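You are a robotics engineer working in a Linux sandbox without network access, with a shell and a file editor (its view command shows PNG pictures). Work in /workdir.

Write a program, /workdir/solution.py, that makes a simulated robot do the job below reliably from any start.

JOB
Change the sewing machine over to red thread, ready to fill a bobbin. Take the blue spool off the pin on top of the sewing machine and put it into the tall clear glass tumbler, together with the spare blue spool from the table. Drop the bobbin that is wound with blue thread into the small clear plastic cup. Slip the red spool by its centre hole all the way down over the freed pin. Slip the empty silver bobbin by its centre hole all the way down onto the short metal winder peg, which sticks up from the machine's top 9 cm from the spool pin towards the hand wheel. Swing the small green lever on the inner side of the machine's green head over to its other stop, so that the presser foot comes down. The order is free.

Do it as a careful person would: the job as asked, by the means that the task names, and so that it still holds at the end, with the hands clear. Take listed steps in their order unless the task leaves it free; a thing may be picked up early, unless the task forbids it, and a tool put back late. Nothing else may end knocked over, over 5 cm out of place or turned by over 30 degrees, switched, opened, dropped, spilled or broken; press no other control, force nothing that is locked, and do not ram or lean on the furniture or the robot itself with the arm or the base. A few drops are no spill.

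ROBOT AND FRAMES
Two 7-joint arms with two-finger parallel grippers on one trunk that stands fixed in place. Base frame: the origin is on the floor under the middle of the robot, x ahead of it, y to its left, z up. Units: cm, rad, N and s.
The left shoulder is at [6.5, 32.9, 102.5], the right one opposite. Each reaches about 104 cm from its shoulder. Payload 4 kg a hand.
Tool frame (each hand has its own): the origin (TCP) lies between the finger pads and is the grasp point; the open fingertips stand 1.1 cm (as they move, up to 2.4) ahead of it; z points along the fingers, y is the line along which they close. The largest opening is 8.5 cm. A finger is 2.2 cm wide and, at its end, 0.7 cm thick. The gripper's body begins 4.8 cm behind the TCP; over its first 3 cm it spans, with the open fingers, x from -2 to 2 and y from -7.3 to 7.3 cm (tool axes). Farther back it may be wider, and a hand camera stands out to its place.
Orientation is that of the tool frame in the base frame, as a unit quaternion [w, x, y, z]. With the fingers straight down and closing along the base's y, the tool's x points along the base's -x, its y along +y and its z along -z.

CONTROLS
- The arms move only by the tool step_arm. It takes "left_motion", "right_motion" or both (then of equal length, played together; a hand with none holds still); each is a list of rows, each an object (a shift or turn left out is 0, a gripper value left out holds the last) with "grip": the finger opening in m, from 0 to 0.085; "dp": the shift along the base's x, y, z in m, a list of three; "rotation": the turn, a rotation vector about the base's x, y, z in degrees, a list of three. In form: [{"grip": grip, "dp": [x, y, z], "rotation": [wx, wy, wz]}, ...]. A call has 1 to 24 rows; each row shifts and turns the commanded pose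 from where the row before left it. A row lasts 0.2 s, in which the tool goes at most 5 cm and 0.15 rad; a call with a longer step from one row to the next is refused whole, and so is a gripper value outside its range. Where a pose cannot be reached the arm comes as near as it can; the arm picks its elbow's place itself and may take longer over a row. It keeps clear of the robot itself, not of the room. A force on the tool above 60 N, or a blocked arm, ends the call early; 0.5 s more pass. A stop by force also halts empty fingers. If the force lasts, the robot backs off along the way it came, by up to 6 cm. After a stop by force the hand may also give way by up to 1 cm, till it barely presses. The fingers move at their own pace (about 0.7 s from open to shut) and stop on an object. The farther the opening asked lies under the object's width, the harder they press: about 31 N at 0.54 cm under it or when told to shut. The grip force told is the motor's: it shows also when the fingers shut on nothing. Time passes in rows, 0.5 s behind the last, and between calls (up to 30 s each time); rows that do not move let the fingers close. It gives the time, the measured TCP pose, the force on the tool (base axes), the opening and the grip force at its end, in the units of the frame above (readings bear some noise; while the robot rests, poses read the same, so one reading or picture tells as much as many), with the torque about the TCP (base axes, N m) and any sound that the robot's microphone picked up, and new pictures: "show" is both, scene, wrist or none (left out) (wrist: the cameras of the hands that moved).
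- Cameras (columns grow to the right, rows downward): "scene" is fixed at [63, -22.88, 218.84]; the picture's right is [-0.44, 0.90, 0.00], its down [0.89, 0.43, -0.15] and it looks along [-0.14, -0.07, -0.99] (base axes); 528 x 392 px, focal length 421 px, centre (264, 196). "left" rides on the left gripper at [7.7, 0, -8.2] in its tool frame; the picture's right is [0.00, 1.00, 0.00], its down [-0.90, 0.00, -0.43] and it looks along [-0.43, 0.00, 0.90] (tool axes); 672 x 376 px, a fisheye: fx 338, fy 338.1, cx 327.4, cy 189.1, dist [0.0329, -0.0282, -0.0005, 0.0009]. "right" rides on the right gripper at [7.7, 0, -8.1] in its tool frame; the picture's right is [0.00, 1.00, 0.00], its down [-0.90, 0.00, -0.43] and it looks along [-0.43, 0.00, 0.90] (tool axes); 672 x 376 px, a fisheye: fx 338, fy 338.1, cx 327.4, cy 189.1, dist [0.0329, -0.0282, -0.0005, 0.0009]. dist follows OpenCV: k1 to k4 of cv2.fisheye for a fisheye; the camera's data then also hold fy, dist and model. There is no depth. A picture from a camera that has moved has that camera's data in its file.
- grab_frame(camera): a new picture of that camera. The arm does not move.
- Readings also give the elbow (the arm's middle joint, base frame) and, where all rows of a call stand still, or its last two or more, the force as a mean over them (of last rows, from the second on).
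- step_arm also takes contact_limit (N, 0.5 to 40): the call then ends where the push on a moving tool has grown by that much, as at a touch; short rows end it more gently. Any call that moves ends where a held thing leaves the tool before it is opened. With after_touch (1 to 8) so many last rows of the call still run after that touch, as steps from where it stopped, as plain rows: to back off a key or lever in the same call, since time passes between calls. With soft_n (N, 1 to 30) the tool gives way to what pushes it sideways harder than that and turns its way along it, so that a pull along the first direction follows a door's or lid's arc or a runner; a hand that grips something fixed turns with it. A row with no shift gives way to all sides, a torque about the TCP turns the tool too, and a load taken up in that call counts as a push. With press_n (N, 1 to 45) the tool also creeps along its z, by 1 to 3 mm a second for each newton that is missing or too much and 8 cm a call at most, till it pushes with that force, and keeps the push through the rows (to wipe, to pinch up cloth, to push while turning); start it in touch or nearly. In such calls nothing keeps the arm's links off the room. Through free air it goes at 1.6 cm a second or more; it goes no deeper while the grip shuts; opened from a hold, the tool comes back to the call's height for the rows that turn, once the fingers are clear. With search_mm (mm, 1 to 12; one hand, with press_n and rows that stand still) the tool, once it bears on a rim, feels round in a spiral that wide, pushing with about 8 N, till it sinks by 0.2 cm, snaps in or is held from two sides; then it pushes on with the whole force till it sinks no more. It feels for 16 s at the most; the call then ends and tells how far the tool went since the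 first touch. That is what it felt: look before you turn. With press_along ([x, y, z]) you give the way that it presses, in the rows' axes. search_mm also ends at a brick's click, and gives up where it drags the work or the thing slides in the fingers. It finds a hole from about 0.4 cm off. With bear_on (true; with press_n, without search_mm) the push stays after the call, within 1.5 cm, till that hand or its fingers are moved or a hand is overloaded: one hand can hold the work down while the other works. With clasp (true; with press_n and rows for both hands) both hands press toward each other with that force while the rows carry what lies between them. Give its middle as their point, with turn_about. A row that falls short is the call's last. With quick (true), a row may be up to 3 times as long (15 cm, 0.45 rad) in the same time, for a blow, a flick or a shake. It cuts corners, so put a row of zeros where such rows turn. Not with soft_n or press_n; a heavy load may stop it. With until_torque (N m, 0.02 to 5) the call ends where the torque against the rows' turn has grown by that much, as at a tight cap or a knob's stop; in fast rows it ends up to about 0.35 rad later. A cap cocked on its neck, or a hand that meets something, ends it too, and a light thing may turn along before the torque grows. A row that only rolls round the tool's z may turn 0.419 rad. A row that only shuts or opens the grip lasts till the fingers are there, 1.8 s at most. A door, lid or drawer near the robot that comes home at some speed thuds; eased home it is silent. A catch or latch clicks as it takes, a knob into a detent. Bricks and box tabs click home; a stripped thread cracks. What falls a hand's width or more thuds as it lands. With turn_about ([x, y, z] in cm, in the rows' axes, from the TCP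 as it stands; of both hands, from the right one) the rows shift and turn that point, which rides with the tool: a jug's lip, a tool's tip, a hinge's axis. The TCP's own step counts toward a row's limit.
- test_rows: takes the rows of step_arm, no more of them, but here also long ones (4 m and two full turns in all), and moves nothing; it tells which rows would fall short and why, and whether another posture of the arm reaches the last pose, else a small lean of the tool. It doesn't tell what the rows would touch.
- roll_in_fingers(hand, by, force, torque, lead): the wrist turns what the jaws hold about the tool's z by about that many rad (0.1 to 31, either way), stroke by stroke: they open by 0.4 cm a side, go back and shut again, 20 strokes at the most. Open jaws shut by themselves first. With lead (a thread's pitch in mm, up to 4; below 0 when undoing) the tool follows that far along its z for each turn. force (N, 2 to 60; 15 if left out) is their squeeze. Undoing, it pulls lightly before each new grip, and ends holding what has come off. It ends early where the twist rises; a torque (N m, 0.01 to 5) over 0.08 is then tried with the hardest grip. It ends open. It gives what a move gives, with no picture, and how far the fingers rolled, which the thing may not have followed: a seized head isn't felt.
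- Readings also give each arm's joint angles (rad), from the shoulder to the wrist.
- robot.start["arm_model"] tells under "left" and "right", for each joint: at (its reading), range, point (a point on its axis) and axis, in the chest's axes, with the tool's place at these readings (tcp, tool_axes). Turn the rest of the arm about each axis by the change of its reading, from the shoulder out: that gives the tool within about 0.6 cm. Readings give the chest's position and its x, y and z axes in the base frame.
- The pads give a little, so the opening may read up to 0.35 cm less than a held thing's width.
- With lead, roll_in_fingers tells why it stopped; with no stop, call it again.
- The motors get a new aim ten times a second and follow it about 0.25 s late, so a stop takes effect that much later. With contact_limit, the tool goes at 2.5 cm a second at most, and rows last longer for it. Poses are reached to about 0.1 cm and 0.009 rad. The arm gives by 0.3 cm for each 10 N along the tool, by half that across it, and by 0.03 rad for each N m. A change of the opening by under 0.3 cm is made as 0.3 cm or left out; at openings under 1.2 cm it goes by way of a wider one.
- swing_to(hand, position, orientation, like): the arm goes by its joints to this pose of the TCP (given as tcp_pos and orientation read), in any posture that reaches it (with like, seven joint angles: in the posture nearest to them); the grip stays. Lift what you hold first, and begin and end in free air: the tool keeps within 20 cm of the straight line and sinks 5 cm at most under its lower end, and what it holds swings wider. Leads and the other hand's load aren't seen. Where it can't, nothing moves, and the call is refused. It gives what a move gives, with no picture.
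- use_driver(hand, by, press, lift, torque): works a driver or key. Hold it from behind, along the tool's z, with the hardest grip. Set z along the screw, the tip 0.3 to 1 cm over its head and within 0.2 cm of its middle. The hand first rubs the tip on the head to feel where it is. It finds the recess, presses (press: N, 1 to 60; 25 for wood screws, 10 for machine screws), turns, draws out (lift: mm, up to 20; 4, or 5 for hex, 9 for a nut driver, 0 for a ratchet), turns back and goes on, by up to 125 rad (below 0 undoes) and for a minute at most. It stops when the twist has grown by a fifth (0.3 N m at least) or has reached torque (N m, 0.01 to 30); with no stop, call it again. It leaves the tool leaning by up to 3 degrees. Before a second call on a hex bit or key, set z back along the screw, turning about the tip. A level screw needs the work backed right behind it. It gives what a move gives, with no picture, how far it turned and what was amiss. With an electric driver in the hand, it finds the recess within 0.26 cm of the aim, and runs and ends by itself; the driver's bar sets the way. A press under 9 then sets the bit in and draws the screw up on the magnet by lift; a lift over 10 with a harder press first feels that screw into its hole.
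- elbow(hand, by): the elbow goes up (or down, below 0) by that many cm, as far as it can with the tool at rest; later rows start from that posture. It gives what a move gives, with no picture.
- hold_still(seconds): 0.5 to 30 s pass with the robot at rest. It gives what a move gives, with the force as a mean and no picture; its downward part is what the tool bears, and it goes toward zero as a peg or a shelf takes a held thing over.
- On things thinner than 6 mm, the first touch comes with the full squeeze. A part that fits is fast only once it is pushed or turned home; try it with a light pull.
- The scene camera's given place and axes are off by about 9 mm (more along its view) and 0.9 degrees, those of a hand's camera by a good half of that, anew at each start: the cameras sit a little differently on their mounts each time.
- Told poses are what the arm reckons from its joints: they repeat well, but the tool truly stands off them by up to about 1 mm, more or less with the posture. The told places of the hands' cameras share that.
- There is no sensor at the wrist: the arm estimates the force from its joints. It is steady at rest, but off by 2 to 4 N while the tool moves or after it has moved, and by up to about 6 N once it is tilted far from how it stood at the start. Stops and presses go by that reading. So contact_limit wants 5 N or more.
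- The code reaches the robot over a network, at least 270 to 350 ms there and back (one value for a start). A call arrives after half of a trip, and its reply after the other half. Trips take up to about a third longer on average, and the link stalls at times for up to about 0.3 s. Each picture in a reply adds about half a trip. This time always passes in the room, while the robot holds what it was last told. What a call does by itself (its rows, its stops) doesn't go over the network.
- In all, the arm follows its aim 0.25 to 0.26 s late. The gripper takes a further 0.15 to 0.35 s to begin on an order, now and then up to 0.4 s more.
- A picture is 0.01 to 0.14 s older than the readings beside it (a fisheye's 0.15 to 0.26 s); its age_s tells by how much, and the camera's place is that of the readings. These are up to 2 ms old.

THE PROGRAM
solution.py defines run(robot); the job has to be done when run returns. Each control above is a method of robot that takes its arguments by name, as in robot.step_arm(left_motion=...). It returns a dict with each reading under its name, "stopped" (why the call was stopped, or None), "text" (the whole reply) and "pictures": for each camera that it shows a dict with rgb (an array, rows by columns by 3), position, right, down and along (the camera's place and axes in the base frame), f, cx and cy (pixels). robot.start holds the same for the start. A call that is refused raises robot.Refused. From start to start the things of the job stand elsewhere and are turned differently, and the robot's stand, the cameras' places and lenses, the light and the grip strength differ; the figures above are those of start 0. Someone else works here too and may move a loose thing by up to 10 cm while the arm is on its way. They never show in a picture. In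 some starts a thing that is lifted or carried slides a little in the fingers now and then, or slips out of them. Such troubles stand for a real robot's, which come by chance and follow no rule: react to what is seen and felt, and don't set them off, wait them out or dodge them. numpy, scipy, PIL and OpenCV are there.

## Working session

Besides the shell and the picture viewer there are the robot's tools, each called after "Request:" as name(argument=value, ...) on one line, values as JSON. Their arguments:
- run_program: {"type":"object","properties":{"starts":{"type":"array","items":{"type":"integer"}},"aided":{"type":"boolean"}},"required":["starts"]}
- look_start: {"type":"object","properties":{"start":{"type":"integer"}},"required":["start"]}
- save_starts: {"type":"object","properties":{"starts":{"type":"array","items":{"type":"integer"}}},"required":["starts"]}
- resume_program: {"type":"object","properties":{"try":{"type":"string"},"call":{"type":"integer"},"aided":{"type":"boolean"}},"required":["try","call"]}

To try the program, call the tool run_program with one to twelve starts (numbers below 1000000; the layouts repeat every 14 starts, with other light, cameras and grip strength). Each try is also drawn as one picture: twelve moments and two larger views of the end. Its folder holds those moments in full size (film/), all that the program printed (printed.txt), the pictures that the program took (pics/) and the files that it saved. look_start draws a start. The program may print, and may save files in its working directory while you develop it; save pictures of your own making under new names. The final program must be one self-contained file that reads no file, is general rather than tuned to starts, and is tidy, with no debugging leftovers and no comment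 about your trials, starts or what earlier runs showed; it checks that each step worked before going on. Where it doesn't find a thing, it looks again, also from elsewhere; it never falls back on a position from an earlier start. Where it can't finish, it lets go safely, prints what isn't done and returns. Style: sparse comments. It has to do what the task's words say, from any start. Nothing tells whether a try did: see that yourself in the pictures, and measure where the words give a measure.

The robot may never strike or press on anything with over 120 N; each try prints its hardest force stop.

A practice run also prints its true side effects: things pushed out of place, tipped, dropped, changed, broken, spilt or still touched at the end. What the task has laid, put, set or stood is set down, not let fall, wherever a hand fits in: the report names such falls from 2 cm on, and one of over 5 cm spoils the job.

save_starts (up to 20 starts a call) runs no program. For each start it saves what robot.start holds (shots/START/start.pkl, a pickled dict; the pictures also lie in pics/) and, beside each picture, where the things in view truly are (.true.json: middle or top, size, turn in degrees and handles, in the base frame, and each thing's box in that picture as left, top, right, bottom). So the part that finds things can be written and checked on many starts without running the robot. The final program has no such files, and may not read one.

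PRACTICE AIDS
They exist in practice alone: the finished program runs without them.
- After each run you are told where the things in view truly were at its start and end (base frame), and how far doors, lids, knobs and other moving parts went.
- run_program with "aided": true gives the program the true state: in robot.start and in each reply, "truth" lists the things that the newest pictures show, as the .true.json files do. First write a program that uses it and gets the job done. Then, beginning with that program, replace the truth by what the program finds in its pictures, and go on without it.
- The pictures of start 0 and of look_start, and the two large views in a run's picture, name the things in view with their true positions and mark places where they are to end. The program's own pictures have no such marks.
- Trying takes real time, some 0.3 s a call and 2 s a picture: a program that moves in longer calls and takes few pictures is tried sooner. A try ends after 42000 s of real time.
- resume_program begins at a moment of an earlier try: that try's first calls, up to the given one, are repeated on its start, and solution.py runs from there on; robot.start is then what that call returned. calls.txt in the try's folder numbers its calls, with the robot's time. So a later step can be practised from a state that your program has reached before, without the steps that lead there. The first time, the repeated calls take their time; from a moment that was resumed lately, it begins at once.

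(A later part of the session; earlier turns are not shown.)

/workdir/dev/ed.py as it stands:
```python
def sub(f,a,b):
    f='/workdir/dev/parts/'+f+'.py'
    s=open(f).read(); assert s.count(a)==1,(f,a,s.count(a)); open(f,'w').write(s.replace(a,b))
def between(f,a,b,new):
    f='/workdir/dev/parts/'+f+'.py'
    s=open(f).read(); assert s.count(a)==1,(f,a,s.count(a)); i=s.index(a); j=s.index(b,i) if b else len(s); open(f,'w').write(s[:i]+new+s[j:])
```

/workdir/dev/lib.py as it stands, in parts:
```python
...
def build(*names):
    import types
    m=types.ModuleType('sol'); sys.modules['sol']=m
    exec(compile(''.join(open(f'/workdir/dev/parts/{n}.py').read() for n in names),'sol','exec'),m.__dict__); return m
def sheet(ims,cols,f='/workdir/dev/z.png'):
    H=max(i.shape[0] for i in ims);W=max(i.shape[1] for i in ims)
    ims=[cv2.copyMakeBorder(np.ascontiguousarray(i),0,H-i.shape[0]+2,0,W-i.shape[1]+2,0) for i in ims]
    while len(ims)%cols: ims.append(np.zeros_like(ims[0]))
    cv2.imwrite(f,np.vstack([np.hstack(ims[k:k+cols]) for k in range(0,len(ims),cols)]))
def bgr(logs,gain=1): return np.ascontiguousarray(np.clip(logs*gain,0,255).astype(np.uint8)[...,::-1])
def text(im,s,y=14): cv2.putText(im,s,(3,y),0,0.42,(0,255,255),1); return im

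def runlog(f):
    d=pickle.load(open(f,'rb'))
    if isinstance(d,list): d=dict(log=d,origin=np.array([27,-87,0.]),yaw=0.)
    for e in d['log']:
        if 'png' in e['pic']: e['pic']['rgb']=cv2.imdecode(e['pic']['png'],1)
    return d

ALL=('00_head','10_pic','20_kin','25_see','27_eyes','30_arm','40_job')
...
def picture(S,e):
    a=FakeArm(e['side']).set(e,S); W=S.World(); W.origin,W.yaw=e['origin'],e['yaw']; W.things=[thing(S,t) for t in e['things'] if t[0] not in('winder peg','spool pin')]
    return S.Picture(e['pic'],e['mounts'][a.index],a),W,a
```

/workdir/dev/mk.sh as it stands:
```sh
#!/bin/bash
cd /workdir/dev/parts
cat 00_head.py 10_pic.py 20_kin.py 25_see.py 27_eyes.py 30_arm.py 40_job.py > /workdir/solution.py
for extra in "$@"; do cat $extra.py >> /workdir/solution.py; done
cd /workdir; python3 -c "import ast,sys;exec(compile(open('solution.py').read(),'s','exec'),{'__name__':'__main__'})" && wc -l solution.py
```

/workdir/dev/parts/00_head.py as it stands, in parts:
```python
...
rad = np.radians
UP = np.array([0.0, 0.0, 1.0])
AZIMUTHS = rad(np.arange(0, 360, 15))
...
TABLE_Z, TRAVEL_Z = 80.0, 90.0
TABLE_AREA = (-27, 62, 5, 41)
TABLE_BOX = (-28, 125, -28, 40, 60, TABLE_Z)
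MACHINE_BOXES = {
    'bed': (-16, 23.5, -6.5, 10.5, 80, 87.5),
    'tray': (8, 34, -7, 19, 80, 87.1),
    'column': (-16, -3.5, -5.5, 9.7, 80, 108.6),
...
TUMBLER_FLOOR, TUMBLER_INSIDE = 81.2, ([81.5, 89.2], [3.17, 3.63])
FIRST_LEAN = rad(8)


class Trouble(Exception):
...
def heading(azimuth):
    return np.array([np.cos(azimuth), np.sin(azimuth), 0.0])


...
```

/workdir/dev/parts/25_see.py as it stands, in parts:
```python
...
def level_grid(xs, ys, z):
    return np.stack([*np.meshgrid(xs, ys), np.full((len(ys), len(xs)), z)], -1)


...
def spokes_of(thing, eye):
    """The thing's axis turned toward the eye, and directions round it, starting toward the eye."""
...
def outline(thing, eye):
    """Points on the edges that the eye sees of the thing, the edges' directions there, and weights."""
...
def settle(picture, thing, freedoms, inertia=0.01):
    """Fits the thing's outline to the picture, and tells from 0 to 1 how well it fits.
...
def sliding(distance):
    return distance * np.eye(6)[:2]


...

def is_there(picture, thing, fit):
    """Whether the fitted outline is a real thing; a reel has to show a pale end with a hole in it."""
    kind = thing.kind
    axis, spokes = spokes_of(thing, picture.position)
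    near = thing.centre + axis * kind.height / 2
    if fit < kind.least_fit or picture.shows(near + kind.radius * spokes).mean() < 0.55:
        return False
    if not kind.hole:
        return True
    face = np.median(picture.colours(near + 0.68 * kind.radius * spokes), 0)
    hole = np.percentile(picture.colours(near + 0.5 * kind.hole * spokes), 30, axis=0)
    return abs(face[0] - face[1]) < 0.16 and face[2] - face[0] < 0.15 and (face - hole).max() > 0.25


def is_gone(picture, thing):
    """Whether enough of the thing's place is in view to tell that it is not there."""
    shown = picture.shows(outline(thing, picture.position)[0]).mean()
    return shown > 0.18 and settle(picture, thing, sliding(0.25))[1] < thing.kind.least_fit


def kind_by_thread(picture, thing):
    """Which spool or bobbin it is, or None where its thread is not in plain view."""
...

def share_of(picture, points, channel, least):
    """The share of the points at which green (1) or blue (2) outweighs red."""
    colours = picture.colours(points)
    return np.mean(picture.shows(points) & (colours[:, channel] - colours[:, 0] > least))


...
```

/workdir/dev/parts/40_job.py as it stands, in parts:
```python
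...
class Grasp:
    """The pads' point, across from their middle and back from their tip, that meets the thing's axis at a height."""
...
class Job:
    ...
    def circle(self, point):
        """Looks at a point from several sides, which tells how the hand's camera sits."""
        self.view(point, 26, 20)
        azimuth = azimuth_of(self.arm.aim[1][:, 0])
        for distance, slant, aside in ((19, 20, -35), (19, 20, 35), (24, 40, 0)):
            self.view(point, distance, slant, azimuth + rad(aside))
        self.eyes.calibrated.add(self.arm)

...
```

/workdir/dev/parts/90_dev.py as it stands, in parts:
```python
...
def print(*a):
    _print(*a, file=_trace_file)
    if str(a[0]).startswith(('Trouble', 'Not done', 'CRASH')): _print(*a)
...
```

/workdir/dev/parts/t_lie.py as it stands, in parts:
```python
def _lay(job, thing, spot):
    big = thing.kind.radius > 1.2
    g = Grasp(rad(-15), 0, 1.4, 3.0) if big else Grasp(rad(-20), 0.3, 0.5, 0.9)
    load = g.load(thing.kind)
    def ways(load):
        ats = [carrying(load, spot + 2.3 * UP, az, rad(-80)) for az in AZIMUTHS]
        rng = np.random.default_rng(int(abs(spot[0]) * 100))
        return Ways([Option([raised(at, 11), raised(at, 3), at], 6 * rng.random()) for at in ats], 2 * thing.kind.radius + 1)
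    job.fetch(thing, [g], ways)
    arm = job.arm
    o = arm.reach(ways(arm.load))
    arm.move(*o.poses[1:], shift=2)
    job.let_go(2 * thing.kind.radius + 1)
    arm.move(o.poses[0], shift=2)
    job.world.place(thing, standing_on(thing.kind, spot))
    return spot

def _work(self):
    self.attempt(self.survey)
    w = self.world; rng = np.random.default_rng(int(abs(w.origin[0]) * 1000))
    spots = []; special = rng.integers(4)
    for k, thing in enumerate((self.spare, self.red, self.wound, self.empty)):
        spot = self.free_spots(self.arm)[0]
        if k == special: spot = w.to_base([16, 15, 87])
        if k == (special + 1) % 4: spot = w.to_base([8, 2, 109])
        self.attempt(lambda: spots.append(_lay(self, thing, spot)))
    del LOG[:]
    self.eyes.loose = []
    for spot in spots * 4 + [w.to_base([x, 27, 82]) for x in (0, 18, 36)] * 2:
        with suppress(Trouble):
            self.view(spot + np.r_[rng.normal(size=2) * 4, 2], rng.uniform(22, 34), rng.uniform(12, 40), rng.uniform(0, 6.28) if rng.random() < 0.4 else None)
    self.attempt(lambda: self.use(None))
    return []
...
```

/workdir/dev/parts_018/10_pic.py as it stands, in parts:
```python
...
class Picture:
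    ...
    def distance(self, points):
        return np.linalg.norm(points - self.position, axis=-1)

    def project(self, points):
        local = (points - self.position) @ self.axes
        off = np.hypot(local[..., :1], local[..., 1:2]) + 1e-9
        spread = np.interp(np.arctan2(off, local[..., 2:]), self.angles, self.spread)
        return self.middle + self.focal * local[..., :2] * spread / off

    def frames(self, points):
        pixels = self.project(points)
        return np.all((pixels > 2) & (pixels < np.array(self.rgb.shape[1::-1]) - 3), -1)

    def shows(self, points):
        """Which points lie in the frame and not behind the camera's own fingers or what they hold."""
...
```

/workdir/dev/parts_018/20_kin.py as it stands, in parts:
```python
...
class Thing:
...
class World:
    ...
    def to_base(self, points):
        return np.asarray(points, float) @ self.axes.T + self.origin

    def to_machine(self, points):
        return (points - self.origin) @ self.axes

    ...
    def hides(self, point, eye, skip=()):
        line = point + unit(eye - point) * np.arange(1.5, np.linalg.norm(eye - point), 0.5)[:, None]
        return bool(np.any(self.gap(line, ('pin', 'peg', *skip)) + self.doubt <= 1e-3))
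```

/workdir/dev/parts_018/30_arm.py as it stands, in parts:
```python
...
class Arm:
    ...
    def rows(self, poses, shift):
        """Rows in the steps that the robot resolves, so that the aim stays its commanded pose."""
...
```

```bash
cd /workdir/dev; python3 - <<'E'
from lib import *
S=build(*ALL); ims=[]
for s in (14,17,20,23):
    L=runlog(f'/workdir/runs/019_start{s}/log.pkl')['log']; seen={}
    for k,e in enumerate(L):
        P,W,a=picture(S,e)
        for t in e['truth']:
            if t['name'] in('bobbin','thread spool') and np.linalg.norm(W.to_machine(np.array(t['centre']))[:2])>1:
                c=np.array(t['centre']); key=tuple(np.round(c))
                if P.distance(c)<36 and P.shows(c[None])[0]:
                    seen.setdefault(key,[]).append((k,t))
    for key,v in seen.items():
        print(s,len(v),W.to_machine(np.array(v[0][1]['centre'])),{k:x for k,x in v[0][1].items() if k not in('centre','box','name')})
        for k,t in v[:: max(1,len(v)//2)][:2]:
            P,W,a=picture(S,L[k]); c=P.project(np.array(t['centre'])); z=1.6
            ims.append(text(cv2.warpAffine(bgr(P.rgb),np.array([[z,0,80-z*c[0]],[0,z,75-z*c[1]]]),(160,150),flags=cv2.INTER_CUBIC),f'{s} {k}'))
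sheet(ims,8)
E
```

```text
14 9 [-4.62 22.89 80.6 ] {'size': [2.1, 1.8, 1.2], 'yaw': 9.0, 'tilt': 0, 'foot_top_z': [80.0, 81.1]}
14 11 [ 1.73 33.51 81.3 ] {'size': [3.1, 2.7, 5.0], 'yaw': -135.0, 'tilt': 90, 'foot_top_z': [79.3, 83.4]}
14 11 [15.29 17.56 88.1 ] {'size': [2.1, 1.8, 1.2], 'yaw': -12.0, 'tilt': 180, 'foot_top_z': [87.5, 88.6]}
14 4 [  5.94   4.03 110.3 ] {'size': [3.1, 2.7, 5.0], 'yaw': 31.0, 'tilt': 90, 'foot_top_z': [108.3, 112.4]}
```

View /workdir/dev/z.png

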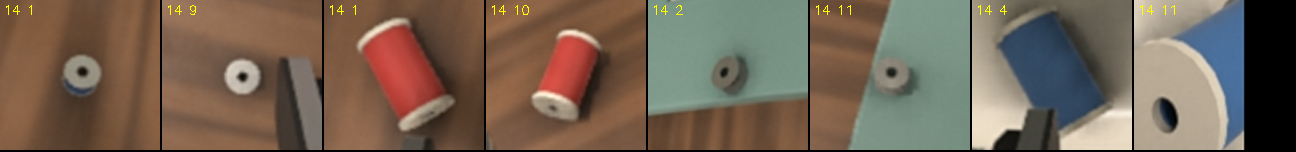

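```bash
cd /workdir/dev; python3 - <<'E'
from lib import *
S=build(*ALL); ims=[]
for s in (17,20,23):
    L=runlog(f'/workdir/runs/019_start{s}/log.pkl')['log']
    print(s,len(L),[len(e['truth']) for e in L])
    ims+=[text(bgr(L[k]['pic']['rgb']),f'{s} {k}') for k in (0,2)]
sheet(ims,2)
E
tail -5 ../runs/019_start20/trace.txt | cut -c1-200
```

```text
17 18 [0, 0, 0, 0, 0, 0, 0, 0, 0, 0, 0, 0, 0, 0, 0, 0, 0, 0]
20 21 [0, 0, 0, 0, 0, 0, 0, 0, 0, 0, 0, 0, 0, 0, 0, 0, 0, 0, 0, 0, 0]
23 21 [0, 0, 0, 0, 0, 0, 0, 0, 0, 0, 0, 0, 0, 0, 0, 0, 0, 0, 0, 0, 0]
    reach left az -90 q [ 1.64 -1.44  0.81  1.86  1.48  1.66 -0.43] cpu0.1
  [20] t329 run._work.view l cpu0.0:  yaw 0.3
    park left cpu0.1
mounts [[-0.65 -0.02  0.58  0.04  1.58  0.57]
 [ 0.    0.   -0.   -0.    0.    0.  ]] end t 346.3
```

View /workdir/dev/z.png

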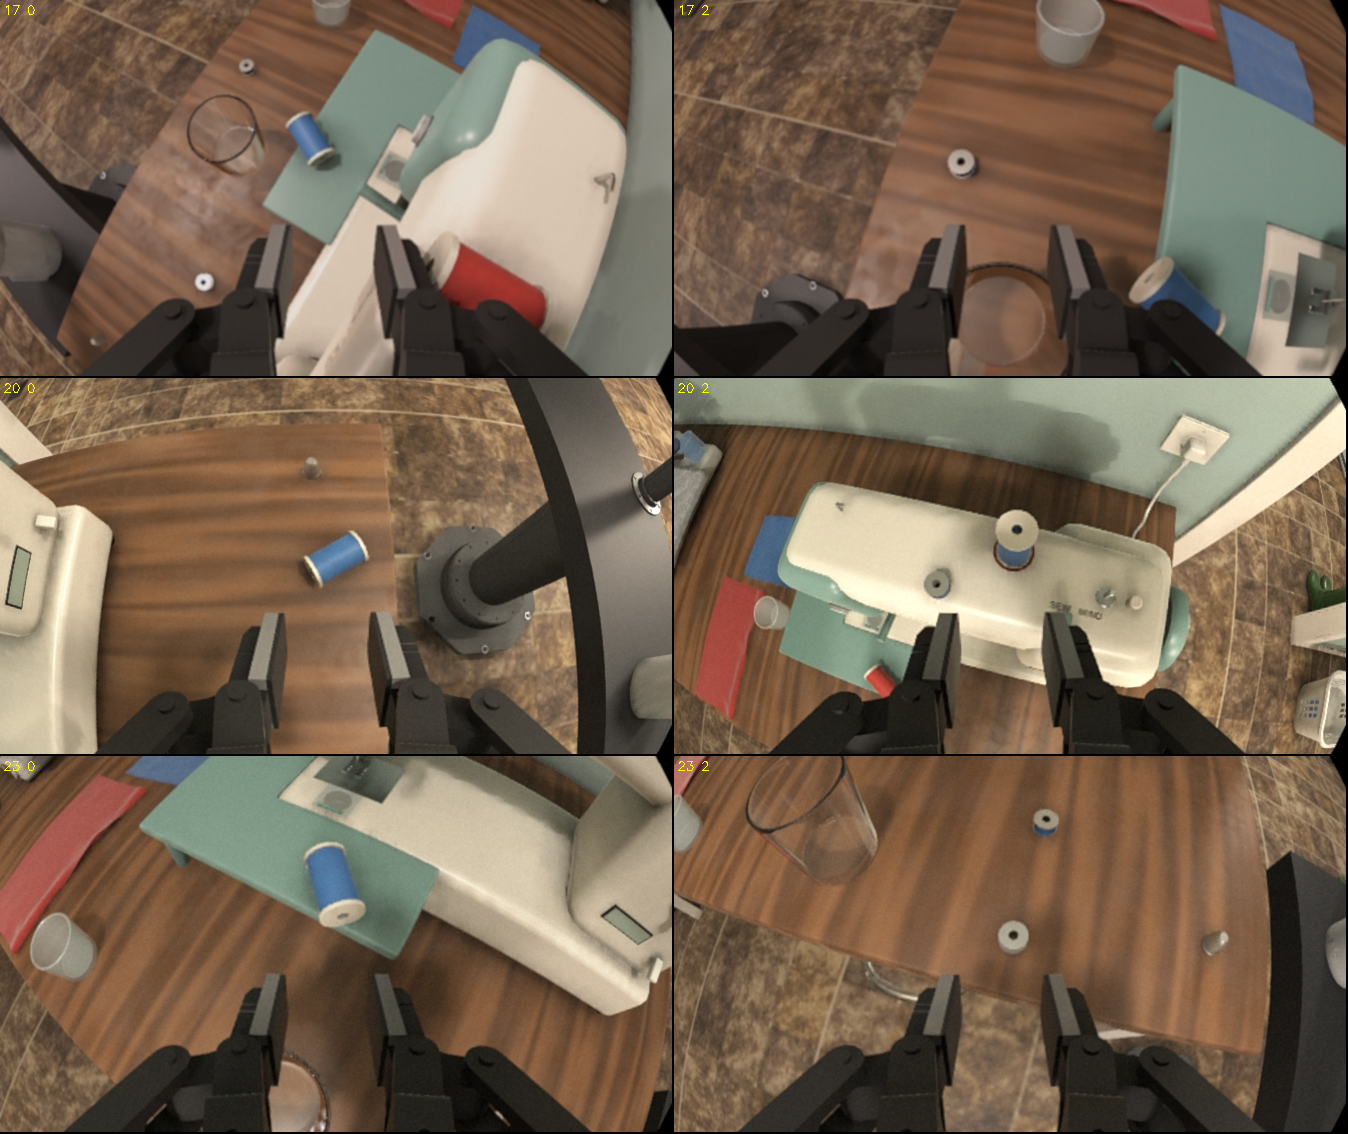

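```bash
cd /workdir/dev; cat > e3.py <<'E'
from ed import *
sub('00_head',"""TABLE_AREA = (-27, 62, 5, 41)
""","""TABLE_AREA = (-27, 62, 5, 41)
LEVELS = [(TABLE_Z, (-27, 62, -26, 41)), (87.5, (-16, 35, -7, 20)), (109.0, (-15, 23, -4, 9))]
""")
sub('00_head',"'tray': (8, 34, -7, 19, 80, 87.1)","'tray': (8, 34, -7, 19, 80, 87.5)")
between('25_see',"def is_there(picture, thing, fit):","def is_gone(",'''def is_there(picture, thing, fit):
    """Whether the fitted outline is a real thing; a standing reel has to show a pale end with a hole in it."""
    kind = thing.kind
    axis, spokes = spokes_of(thing, picture.position)
    near = thing.centre + axis * kind.height / 2
    if fit < kind.least_fit or picture.shows(near + kind.radius * spokes).mean() < 0.55:
        return False
    if not thing.upright:
        return fit > LYING_FIT and picture.shows(outline(thing, picture.position)[0]).mean() > 0.8
    if not kind.hole:
        return True
    face = np.median(picture.colours(near + 0.68 * kind.radius * spokes), 0)
    hole = np.percentile(picture.colours(near + 0.5 * kind.hole * spokes), 30, axis=0)
    return abs(face[0] - face[1]) < 0.16 and face[2] - face[0] < 0.15 and (face - hole).max() > 0.25


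''')
sub('00_head',"FIRST_LEAN = rad(8)\n","FIRST_LEAN = rad(8)\nLYING_FIT = 0.3\n")
sub('25_see',"def share_of(",'''def odd_places(picture, world, radius, z, area):
    """Places in plain view on a level that stand out from their surroundings, best first."""
    grid = world.to_base(level_grid(np.arange(*area[:2], 0.2), np.arange(*area[2:], 0.2), z))
    colours = picture.colours(grid)
    colours -= 0.75 * colours.mean(-1, keepdims=True)
    middle = cv2.GaussianBlur(colours, (0, 0), 3.5 * radius)
    round_it = [np.roll(middle, np.rint(13 * radius * heading(a)[:2]).astype(int), (0, 1)) for a in AZIMUTHS[::3]]
    score = np.min(np.linalg.norm(round_it - middle, axis=-1), 0) * picture.frames(grid) * (picture.distance(grid) < 42)
    peaks = (score == ndimage.maximum_filter(score, 15)) & (score > 0.05)
    places = grid[peaks][np.argsort(-score[peaks])]
    return [place for place in places[picture.shows(places)] if not world.hides(place, picture.position)]


def lying(picture, world, kind, level, area):
    """Reels of this shape that lie on their side on a level, best first."""
    found = []
    for place in odd_places(picture, world, kind.radius, level + 0.87 * kind.radius, area)[:5]:
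        freedoms = [*sliding(0.5 * kind.radius), np.r_[0, 0, 0, 0.25 * UP]]
        thing, fit = max((settle(picture, Thing(kind, place, heading(a)), freedoms) for a in AZIMUTHS[:12:2]), key=lambda pair: pair[1])
        if is_there(picture, thing, fit):
            found.append((fit, thing))
    return [thing for _, thing in sorted(found, key=lambda pair: -pair[0])]


def share_of(''')
E
python3 e3.py; cat > d8.py <<'E'
from lib import *
S=build(*ALL); ims=[]; rows=[]
t0=time.time(); n=0
for f in sorted(glob.glob('/workdir/runs/%s/log.pkl'%sys.argv[1])):
    L=runlog(f)['log']
    for k,e in list(enumerate(L))[::int(sys.argv[2])]:
        if e['side']=='scene': continue
        P,W,a=picture(S,e); W.things=[t for t in W.things if t.kind.rim or t.centre[2]>111.4 and t.centre[2]<111.6 and np.linalg.norm(W.to_machine(t.centre)[:2])<1]
        for kind in (S.RED_SPOOL,S.BLUE_BOBBIN):
            for level,area in S.LEVELS:
                n+=1
                for t in S.lying(P,W,kind,level,area):
                    fit=S.settle(P,t,S.sliding(0.02))[1]; kd=S.kind_by_thread(P,t)
                    if kd is None: continue
                    c=P.project(t.centre); z=1.3 if kind is S.RED_SPOOL else 3
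                    M=np.array([[z,0,55-z*c[0]],[0,z,55-z*c[1]]])
                    im=cv2.warpAffine(bgr(P.rgb),M,(110,110),flags=cv2.INTER_CUBIC)
                    pts,_,w=S.outline(t,P.position)
                    for u in P.project(pts[w>0])[::3]: cv2.circle(im,tuple(int(x) for x in M@[*u,1]),0,(0,255,0),-1)
                    rows.append((fit,text(text(im,f'{f[23:25]} {k} L{level:.0f}',10),f'{fit:.2f} {kd.name[:1]}{kd.name.split()[1][0]}',106)))
print(n,time.time()-t0,len(rows))
rows.sort(key=lambda r:-r[0]); sheet([r[1] for r in rows[:96]],12)
E
python3 d8.py '019_*' 1
```

```text
492 167.80085015296936 157
```

View /workdir/dev/z.png

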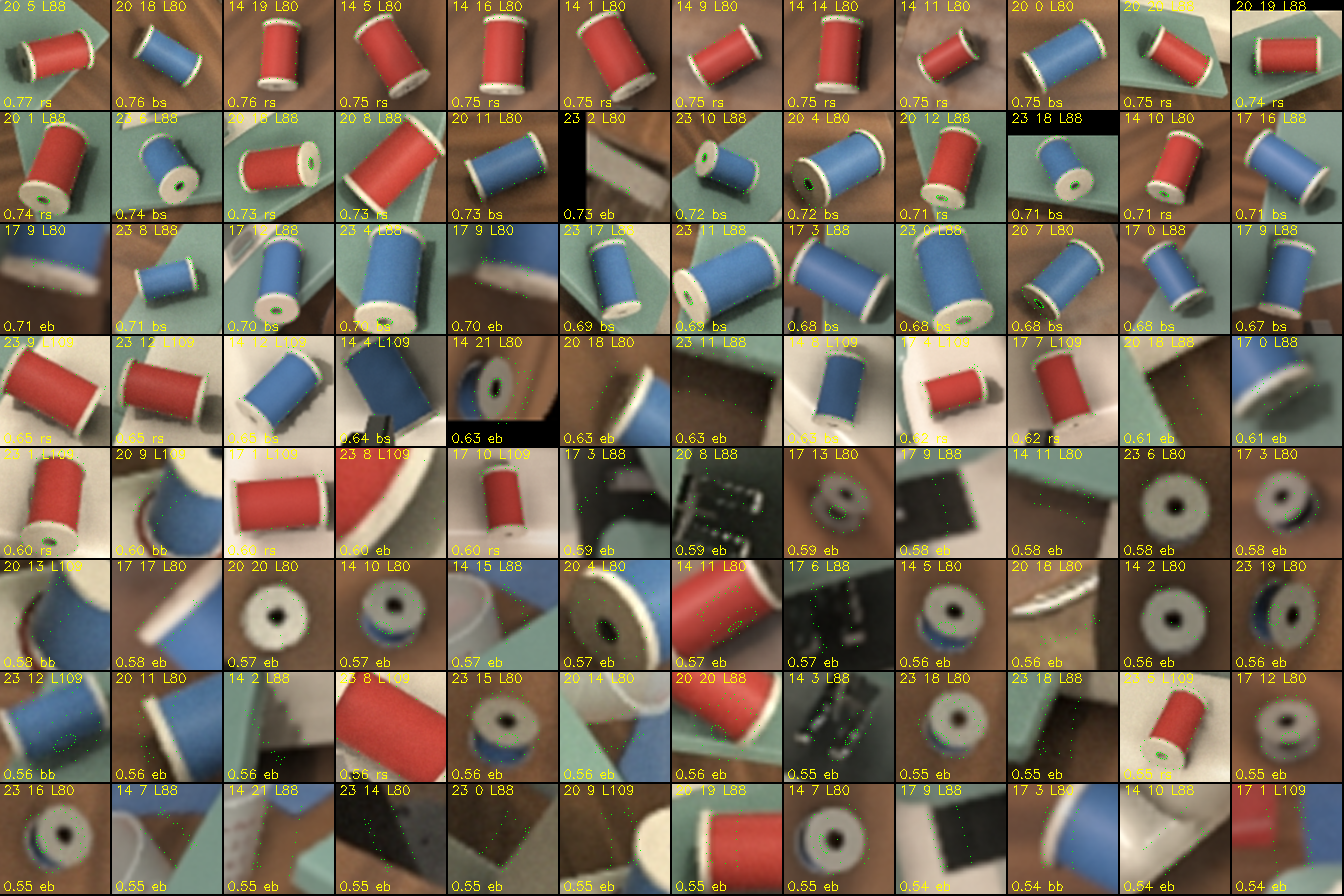

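```bash
cd /workdir/dev; python3 - <<'E'
s=open('parts/t_lie.py').read()
s=s.replace("Grasp(rad(-20), 0.3, 0.5, 0.9)","Grasp(rad(-35), 0.5, 0.5, 0.85)").replace("spot + 2.3 * UP, az, rad(-80)","spot + 1.62 * UP, az, rad(-90)")
s=s.replace("enumerate((self.spare, self.red, self.wound, self.empty))","enumerate((self.wound, self.empty))").replace("special = rng.integers(4)","special = 9").replace("(special + 1) % 4","9")
s=s.replace("spots * 4 + [w.to_base([x, 27, 82]) for x in (0, 18, 36)] * 2","spots * 6 + [w.to_base([x, 27, 82]) for x in (-15, 18, 36)]")
open('parts/t_lie.py','w').write(s)
E
./mk.sh 90_dev t_lie
```

```text
1817 solution.py
```

Request:
run_program(starts=[14,16,22], aided=true)

```text
start 14: the program ran to its end; ended at 208 s after 96 calls; force stops 0; side effects: none; picture: runs/020_start14/film.png
truly, at the start (base frame, cm): thread spool middle [52.0, -52.0, 111.5], turned 90.0 degrees; tumbler middle [88.9, -18.0, 84.6], turned 84.0 degrees; thread spool middle [78.2, -22.9, 82.5], turned -9.0 degrees; bobbin middle [85.1, -26.9, 80.6], turned -78.0 degrees; dosing cup middle [93.6, -37.4, 82.6], turned -104.0 degrees; thread spool middle [46.3, -19.3, 82.5], turned 103.0 degrees; spool pin top [52.0, -52.0, 109.1], turned 180.0 degrees; bobbin middle [57.9, -20.8, 80.6], turned 95.0 degrees; bobbin winder top [43.5, -50.0, 109.4], turned 180.0 degrees; presser foot lever middle [64.7, -44.1, 97.7], turned to 50.0 degrees (shut 0.0, open 50.0); sewing machine plug middle [30.0, -78.7, 100.0], turned -180.0 degrees; sewing machine hand wheel middle [34.6, -50.0, 102.5], turned to -0.0 degrees (shut 0.0, open 360.0); bobbin winder spindle middle [43.5, -50.0, 109.7], turned to 0.0 degrees (shut 0.0, open 360.0); sewing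 machine cord middle [33.2, -71.4, 84.1]; bobbin winder slider middle [46.8, -47.1, 109.8], slid to 0.0 (shut 0.0, open 2.0); sewing machine speed dial middle [42.5, -41.9, 99.0], turned to 55.0 degrees (shut 0.0, open 110.0)
truly, at the end (base frame, cm): thread spool middle [52.0, -52.0, 111.5], turned 90.0 degrees; tumbler middle [90.6, -24.1, 84.6], turned 84.0 degrees; thread spool middle [78.2, -22.9, 82.5], turned -9.0 degrees; bobbin middle [56.6, -22.9, 80.9], turned -1.0 degrees; dosing cup middle [93.6, -37.4, 82.6], turned -104.0 degrees; thread spool middle [46.3, -19.3, 82.5], turned 103.0 degrees; spool pin top [52.0, -52.0, 109.1], turned 180.0 degrees; bobbin middle [57.9, -20.8, 80.6], turned 95.0 degrees; bobbin winder top [43.5, -50.0, 109.4], turned 180.0 degrees; presser foot lever middle [64.7, -44.1, 97.7], turned to 50.0 degrees (shut 0.0, open 50.0); sewing machine plug middle [30.0, -78.7, 100.0], turned -180.0 degrees; sewing machine hand wheel middle [34.6, -50.0, 102.5], turned to -0.0 degrees (shut 0.0, open 360.0); bobbin winder spindle middle [43.5, -50.0, 109.7], turned to 0.0 degrees (shut 0.0, open 360.0); sewing machine cord middle [33.2, -71.4, 84.1]; bobbin winder slider middle [46.8, -47.1, 109.8], slid to 0.0 (shut 0.0, open 2.0); sewing machine speed dial middle [42.5, -41.9, 99.0], turned to 55.0 degrees (shut 0.0, open 110.0)
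truly, parts that move: presser foot lever turns from 0 (shut) to 50 (open) degrees: 50 at the start, 50 to 50 on the way, 50 at the end; sewing machine hand wheel turns from 0 (shut) to 360 (open) degrees: -0 at the start, -0 to -0 on the way, -0 at the end; bobbin winder spindle turns from 0 (shut) to 360 (open) degrees: 0 at the start, 0 to 0 on the way, 0 at the end; bobbin winder slider slides from 0 (shut) to 20 (open) mm: 0 at the start, 0 to 0 on the way, 0 at the end; sewing machine speed dial turns from 0 (shut) to 110 (open) degrees: 55 at the start, 55 to 55 on the way, 55 at the end; sewing machine power switch turns from 0 (shut) to 50 (open) degrees: -0 at the start, -0 to -0 on the way, -0 at the end; needle drawer slides from 0 (shut) to 336 (open) mm: 0 at the start, 0 to 0 on the way, 0 at the end; sewing machine run button slides from 0 (shut) to 3 (open) mm: -0 at the start, -0 to -0 on the way, -0 at the end
Trouble: the right hand did not arrive: None
Trouble: the fingers met something above the empty bobbin

start 16: the program ran to its end; ended at 233 s after 114 calls; force stops 0; side effects: none; picture: runs/020_start16/film.png
truly, at the start (base frame, cm): thread spool middle [66.5, -63.6, 111.5], turned 135.0 degrees; tumbler middle [54.7, -28.3, 84.6], turned -110.0 degrees; thread spool middle [65.9, -23.1, 82.5], turned -90.0 degrees; bobbin middle [70.3, -25.0, 80.6], turned -138.0 degrees; dosing cup middle [75.4, -14.3, 82.6], turned 58.0 degrees; thread spool middle [40.0, -40.8, 82.5], turned -164.0 degrees; spool pin top [66.5, -63.6, 109.1], turned -135.0 degrees; bobbin middle [43.5, -35.4, 80.6], turned -166.0 degrees; bobbin winder top [59.0, -68.2, 109.4], turned -135.0 degrees; presser foot lever middle [69.9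, -49.1, 97.7], turned to 50.0 degrees (shut 0.0, open 50.0); thimble middle [28.3, -56.6, 81.0], turned 135.0 degrees; sewing machine hand wheel middle [52.7, -74.6, 102.5], turned to -0.0 degrees (shut 0.0, open 360.0); sewing machine speed dial middle [52.6, -63.2, 99.0], turned to 55.0 degrees (shut 0.0, open 110.0); sewing machine power switch middle [50.5, -65.3, 90.5], turned to -0.0 degrees (shut 0.0, open 50.0); bobbin winder spindle middle [59.0, -68.2, 109.7], turned to 0.0 degrees (shut 0.0, open 360.0); bobbin winder slider middle [59.3, -63.9, 109.8], slid to 0.0 (shut 0.0, open 2.0)
truly, at the end (base frame, cm): 
truly, parts that move: presser foot lever turns from 0 (shut) to 50 (open) degrees: 50 at the start, 50 to 50 on the way, 50 at the end; sewing machine hand wheel turns from 0 (shut) to 360 (open) degrees: -0 at the start, -0 to -0 on the way, -0 at the end; sewing machine speed dial turns from 0 (shut) to 110 (open) degrees: 55 at the start, 55 to 55 on the way, 55 at the end; sewing machine power switch turns from 0 (shut) to 50 (open) degrees: -0 at the start, -0 to -0 on the way, -0 at the end; bobbin winder spindle turns from 0 (shut) to 360 (open) degrees: 0 at the start, 0 to 0 on the way, 0 at the end; bobbin winder slider slides from 0 (shut) to 20 (open) mm: 0 at the start, 0 to 0 on the way, 0 at the end; sewing machine run button slides from 0 (shut) to 3 (open) mm: -0 at the start, -0 to -0 on the way, -0 at the end; bobbin cover slides from 0 (shut) to 36 (open) mm: 0 at the start, 0 to 0 on the way, 0 at the end

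start 22: the program ran to its end; ended at 209 s after 88 calls; force stops 0; side effects: none; picture: runs/020_start22/film.png
truly, at the start (base frame, cm): thread spool middle [12.0, -92.0, 111.5], turned 90.0 degrees; tumbler middle [29.2, -58.9, 84.6], turned 178.0 degrees; thread spool middle [40.1, -63.0, 82.5], turned -115.0 degrees; bobbin middle [45.0, -68.3, 80.6], turned -1.0 degrees; dosing cup middle [52.4, -68.5, 82.6], turned 57.0 degrees; thread spool middle [10.5, -64.2, 82.5], turned 152.0 degrees; spool pin top [12.0, -92.0, 109.1], turned 180.0 degrees; bobbin middle [19.2, -62.3, 80.6], turned -15.0 degrees; bobbin winder top [3.5, -90.0, 109.4], turned 180.0 degrees; presser foot lever middle [24.7, -84.1, 97.7], turned to 50.0 degrees (shut 0.0, open 50.0)
truly, at the end (base frame, cm): thread spool middle [12.0, -92.0, 111.5], turned 90.0 degrees; tumbler middle [29.2, -58.9, 84.6], turned 178.0 degrees; thread spool middle [40.1, -63.0, 82.5], turned -115.0 degrees; bobbin middle [-2.4, -69.0, 80.6], turned -79.0 degrees; dosing cup middle [52.4, -68.5, 82.6], turned 57.0 degrees; thread spool middle [10.5, -64.2, 82.5], turned 152.0 degrees; spool pin top [12.0, -92.0, 109.1], turned 180.0 degrees; bobbin middle [47.7, -56.1, 80.6], turned -56.0 degrees; bobbin winder top [3.5, -90.0, 109.4], turned 180.0 degrees; presser foot lever middle [24.7, -84.1, 97.7], turned to 50.0 degrees (shut 0.0, open 50.0)
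truly, parts that move: presser foot lever turns from 0 (shut) to 50 (open) degrees: 50 at the start, 50 to 50 on the way, 50 at the end; sewing machine run button slides from 0 (shut) to 3 (open) mm: -0 at the start, -0 to -0 on the way, -0 at the end; sewing machine needle bar slides from 0 (shut) to 14 (open) mm: -0 at the start, -0 to -0 on the way, -0 at the end; bobbin winder slider slides from 0 (shut) to 20 (open) mm: 0 at the start, 0 to 0 on the way, 0 at the end; bobbin cover slides from 0 (shut) to 36 (open) mm: 0 at the start, 0 to 0 on the way, 0 at the end; presser foot slides from 0 (shut) to 12 (open) mm: 12 at the start, 12 to 12 on the way, 12 at the end; bobbin winder spindle turns from 0 (shut) to 360 (open) degrees: 0 at the start, 0 to 0 on the way, 0 at the end; sewing machine hand wheel turns from 0 (shut) to 360 (open) degrees: -0 at the start, -0 to -0 on the way, -0 at the end
```

```bash
cd /workdir/dev; sed -n 14,48p ../runs/020_start14/trace.txt | cut -c1-200; python3 - <<'E'
from lib import *
S=build(*ALL); ims=[]
for s in (14,16,22):
    L=runlog(f'/workdir/runs/020_start{s}/log.pkl')['log']
    ims+=[text(bgr(L[k]['pic']['rgb']),f'{s} {k}') for k in (0,1)]
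sheet(ims,2)
E
```

```text
    reach right az -75 q [-1.88 -0.82 -2.15  1.29  0.03  1.44 -1.73] cpu0.3
  [8] t39 survey.search.view r cpu0.9: blue_spool[0.17 0.01] blue_bobbin[ 0.15 -0.04] yaw 0.3
    reach right az -45 q [-2.22 -1.12 -2.24  0.93  0.16  1.02 -1.4 ] cpu0.1
  [9] t43 survey.search.view r cpu0.7: tumbler[-0.01  0.16] blue_spool[0.08 0.03] blue_bobbin[0.15 0.02] cup[ 0.26 -0.06] yaw 0.0
    reach right az -60 q [-1.97 -1.09 -2.16  1.08  0.13  1.28 -1.64] cpu0.1
  [10] t46 survey.search.view r cpu0.7: tumbler[-0.13  0.06] blue_spool[ 0.03 -0.03] blue_bobbin[ 0.   -0.01] yaw 0.2
    reach right az -90 q [-2.08 -0.96 -2.15  0.97 -0.09  1.72 -1.83] cpu0.1
  [11] t49 survey.search.view r cpu0.8: blue_spool[0.07 0.02] blue_bobbin[0.04 0.03] red_spool[-0.07 -0.01] yaw 0.2
    reach right az -45 q [-2.21 -1.12 -2.22  0.94  0.14  1.01 -1.39] cpu0.1
  [12] t52 survey.search.view r cpu0.6: tumbler[-0.1   0.11] cup[ 0.12 -0.  ] blue_spool[-0.01  0.02] blue_bobbin[0.03 0.02] yaw 0.2
    reach right az -15 q [-2.07 -0.36 -2.3   1.94  0.3   0.37 -0.86] cpu0.6
  [13] t56 survey.search.view r cpu0.7: blue_spool[0.04 0.02] blue_bobbin[0.02 0.01] yaw 0.0
    reach right az -30 q [-1.23 -0.35 -1.86  2.1   0.49  0.73 -1.55] cpu0.2
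  [14] t60 survey.search.view r cpu0.7: red_spool[-0.11 -0.04] yaw 0.0
    reach right az -15 q [-2.17 -0.77 -2.23  1.78  0.49  0.01 -1.23] cpu0.2
  [15] t64 survey.search.view r cpu0.5: tumbler[-0.1   0.02] cup[ 0.06 -0.04] blue_spool[-0.01 -0.04] blue_bobbin[-0.   -0.02] yaw 0.0
    choose ([('r', -35), ('l', -35)], ('right', -35)) cpu0.2
pick blue bobbin right tilt-35 t 63.5
    reach right az 160 q [-2.42 -1.17 -1.67  1.14  1.92 -1.04  0.09] cpu1.7
  [16] t74 fetch.pick.approach r cpu0.6: tumbler[-0.12  0.04] cup[ 0.07 -0.04] blue_spool[-0.02  0.03] blue_bobbin[-0.01  0.  ] yaw 0.1
  [17] t78 fetch.pick.approach r cpu0.8: blue_spool[0.02 0.02] yaw 0.1
    reach right az -0 q [-2.22 -0.85 -1.85  2.04  0.97 -0.73 -1.47] cpu0.3
  [18] t87 approach.search.view r cpu0.6: cup[ 0.03 -0.05] blue_spool[-0.03 -0.  ] tumbler[-0.1  -0.01] blue_bobbin[-0.07 -0.04] yaw 44.9
   MOVED tumbler [ 1.72 -6.15  0.  ]
    reach right az 175 q [-2.47 -1.22 -1.52  1.24  1.58 -1.2   0.55] cpu0.3
  [19] t95 fetch.pick.approach r cpu0.6: tumbler[-0.11  0.02] cup[ 0.05 -0.03] blue_spool[-0.05  0.02] blue_bobbin[-0.04  0.01] yaw 44.9
  [20] t98 fetch.pick.approach r cpu0.9: blue_spool[-0.03  0.05] blue_bobbin[0.01 0.01] yaw 44.9
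    feel False left [-0.03  0.02 -0.  ] cpu0.0
    load[21] [0.57 0.03 2.22] pitch -35.0 change [-0.09  0.03  0.06] 0.0 op 1.84 err [-0.11  0.03  0.04] tilt 0 believed 0
    reach right az -75 q [-1.94 -1.52 -1.33  1.24  2.44 -1.47  1.95] cpu0.3
Trouble: the right hand did not arrive: None
recover t 113.9
recover t 116.2
set_down [ 6. 30. 80.] t 117.2
    reach right az -150 q [-2.23 -0.98 -1.49  2.    1.53 -1.44  1.68] cpu0.5
```

View /workdir/dev/z.png

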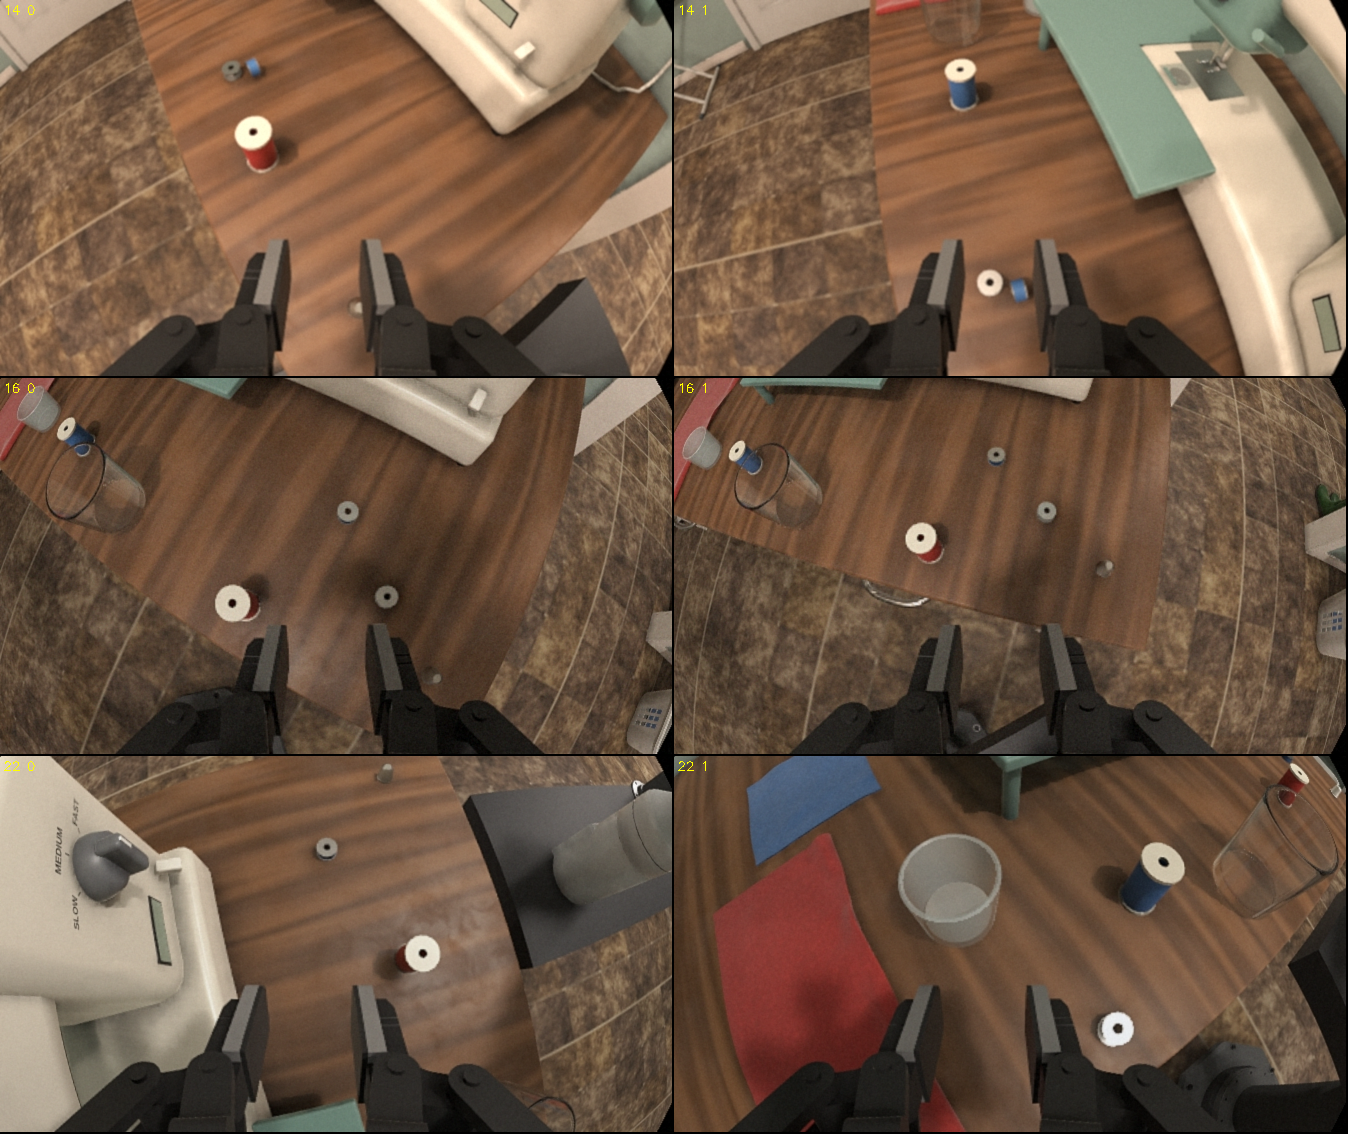

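```bash
cd /workdir/dev; sed -n 1,14p ../runs/020_start14/trace.txt | cut -c1-200; ls ../runs/020_start14/pics | head -40 | tr '\n' ' '; python3 - <<'E'
from lib import *
fs=sorted(glob.glob('/workdir/runs/020_start14/pics/*right.png'))
print(len(fs))
sheet([text(cv2.imread(f),f[-14:]) for f in fs[7:13]],2)
E
```

```text
survey t 0.0
    reach right az -57 q [-1.02 -0.16 -0.98  1.27  0.41  1.6  -0.94] cpu0.3
  [2] t6 run._work.survey r cpu0.5: blue_spool[-0.02  0.45] winder_peg[0.21 0.33] yaw 0.1
    reach right az -60 q [-1.06 -0.03 -1.24  1.4   0.58  1.51 -1.19] cpu0.1
  [3] t9 survey.circle.view r cpu0.5: blue_spool[0.2  0.48] winder_peg[0.34 0.4 ] yaw 0.1
    reach right az -90 q [-2.26 -0.58 -1.73  1.22  0.01  1.53 -1.16] cpu0.2
  [4] t14 survey.circle.view r cpu0.7: blue_spool[-0.13  0.29] winder_peg[-0.05  0.09] yaw 0.1
    reach right az -30 q [-2.16  0.4  -2.37  1.81  0.75  1.17 -0.85] cpu0.2
  [5] t19 survey.circle.view r cpu0.8: blue_spool[-0.06  0.01] yaw 0.1
    reach right az -60 q [-1.12 -0.34 -1.29  1.85  0.68  1.11 -1.48] cpu0.2
  [6] t31 survey.circle.view r cpu0.7: blue_spool[0.02 0.03] winder_peg[ 0.   -0.07] yaw 0.1
    reach right az -46 q [-1.77 -0.93 -2.12  1.55  0.26  0.84 -1.61] cpu0.4
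  [7] t36 survey.search.view r cpu0.8: tumbler[-0.06  0.07] blue_spool[ 0.1  -0.01] blue_bobbin[ 0.16 -0.05] yaw 0.4
    reach right az -75 q [-1.88 -0.82 -2.15  1.29  0.03  1.44 -1.73] cpu0.3
000_left.json 000_left.png 000_right.json 000_right.png 000_scene.json 000_scene.png 001_scene.json 001_scene.png 004_right.json 004_right.png 005_right.json 005_right.png 007_right.json 007_right.png 010_right.json 010_right.png 012_right.json 012_right.png 020_right.json 020_right.png 022_right.json 022_right.png 025_right.json 025_right.png 027_right.json 027_right.png 030_right.json 030_right.png 032_right.json 032_right.png 035_right.json 035_right.png 037_right.json 037_right.png 040_right.json 040_right.png 042_right.json 042_right.png 047_right.json 047_right.png 24
```

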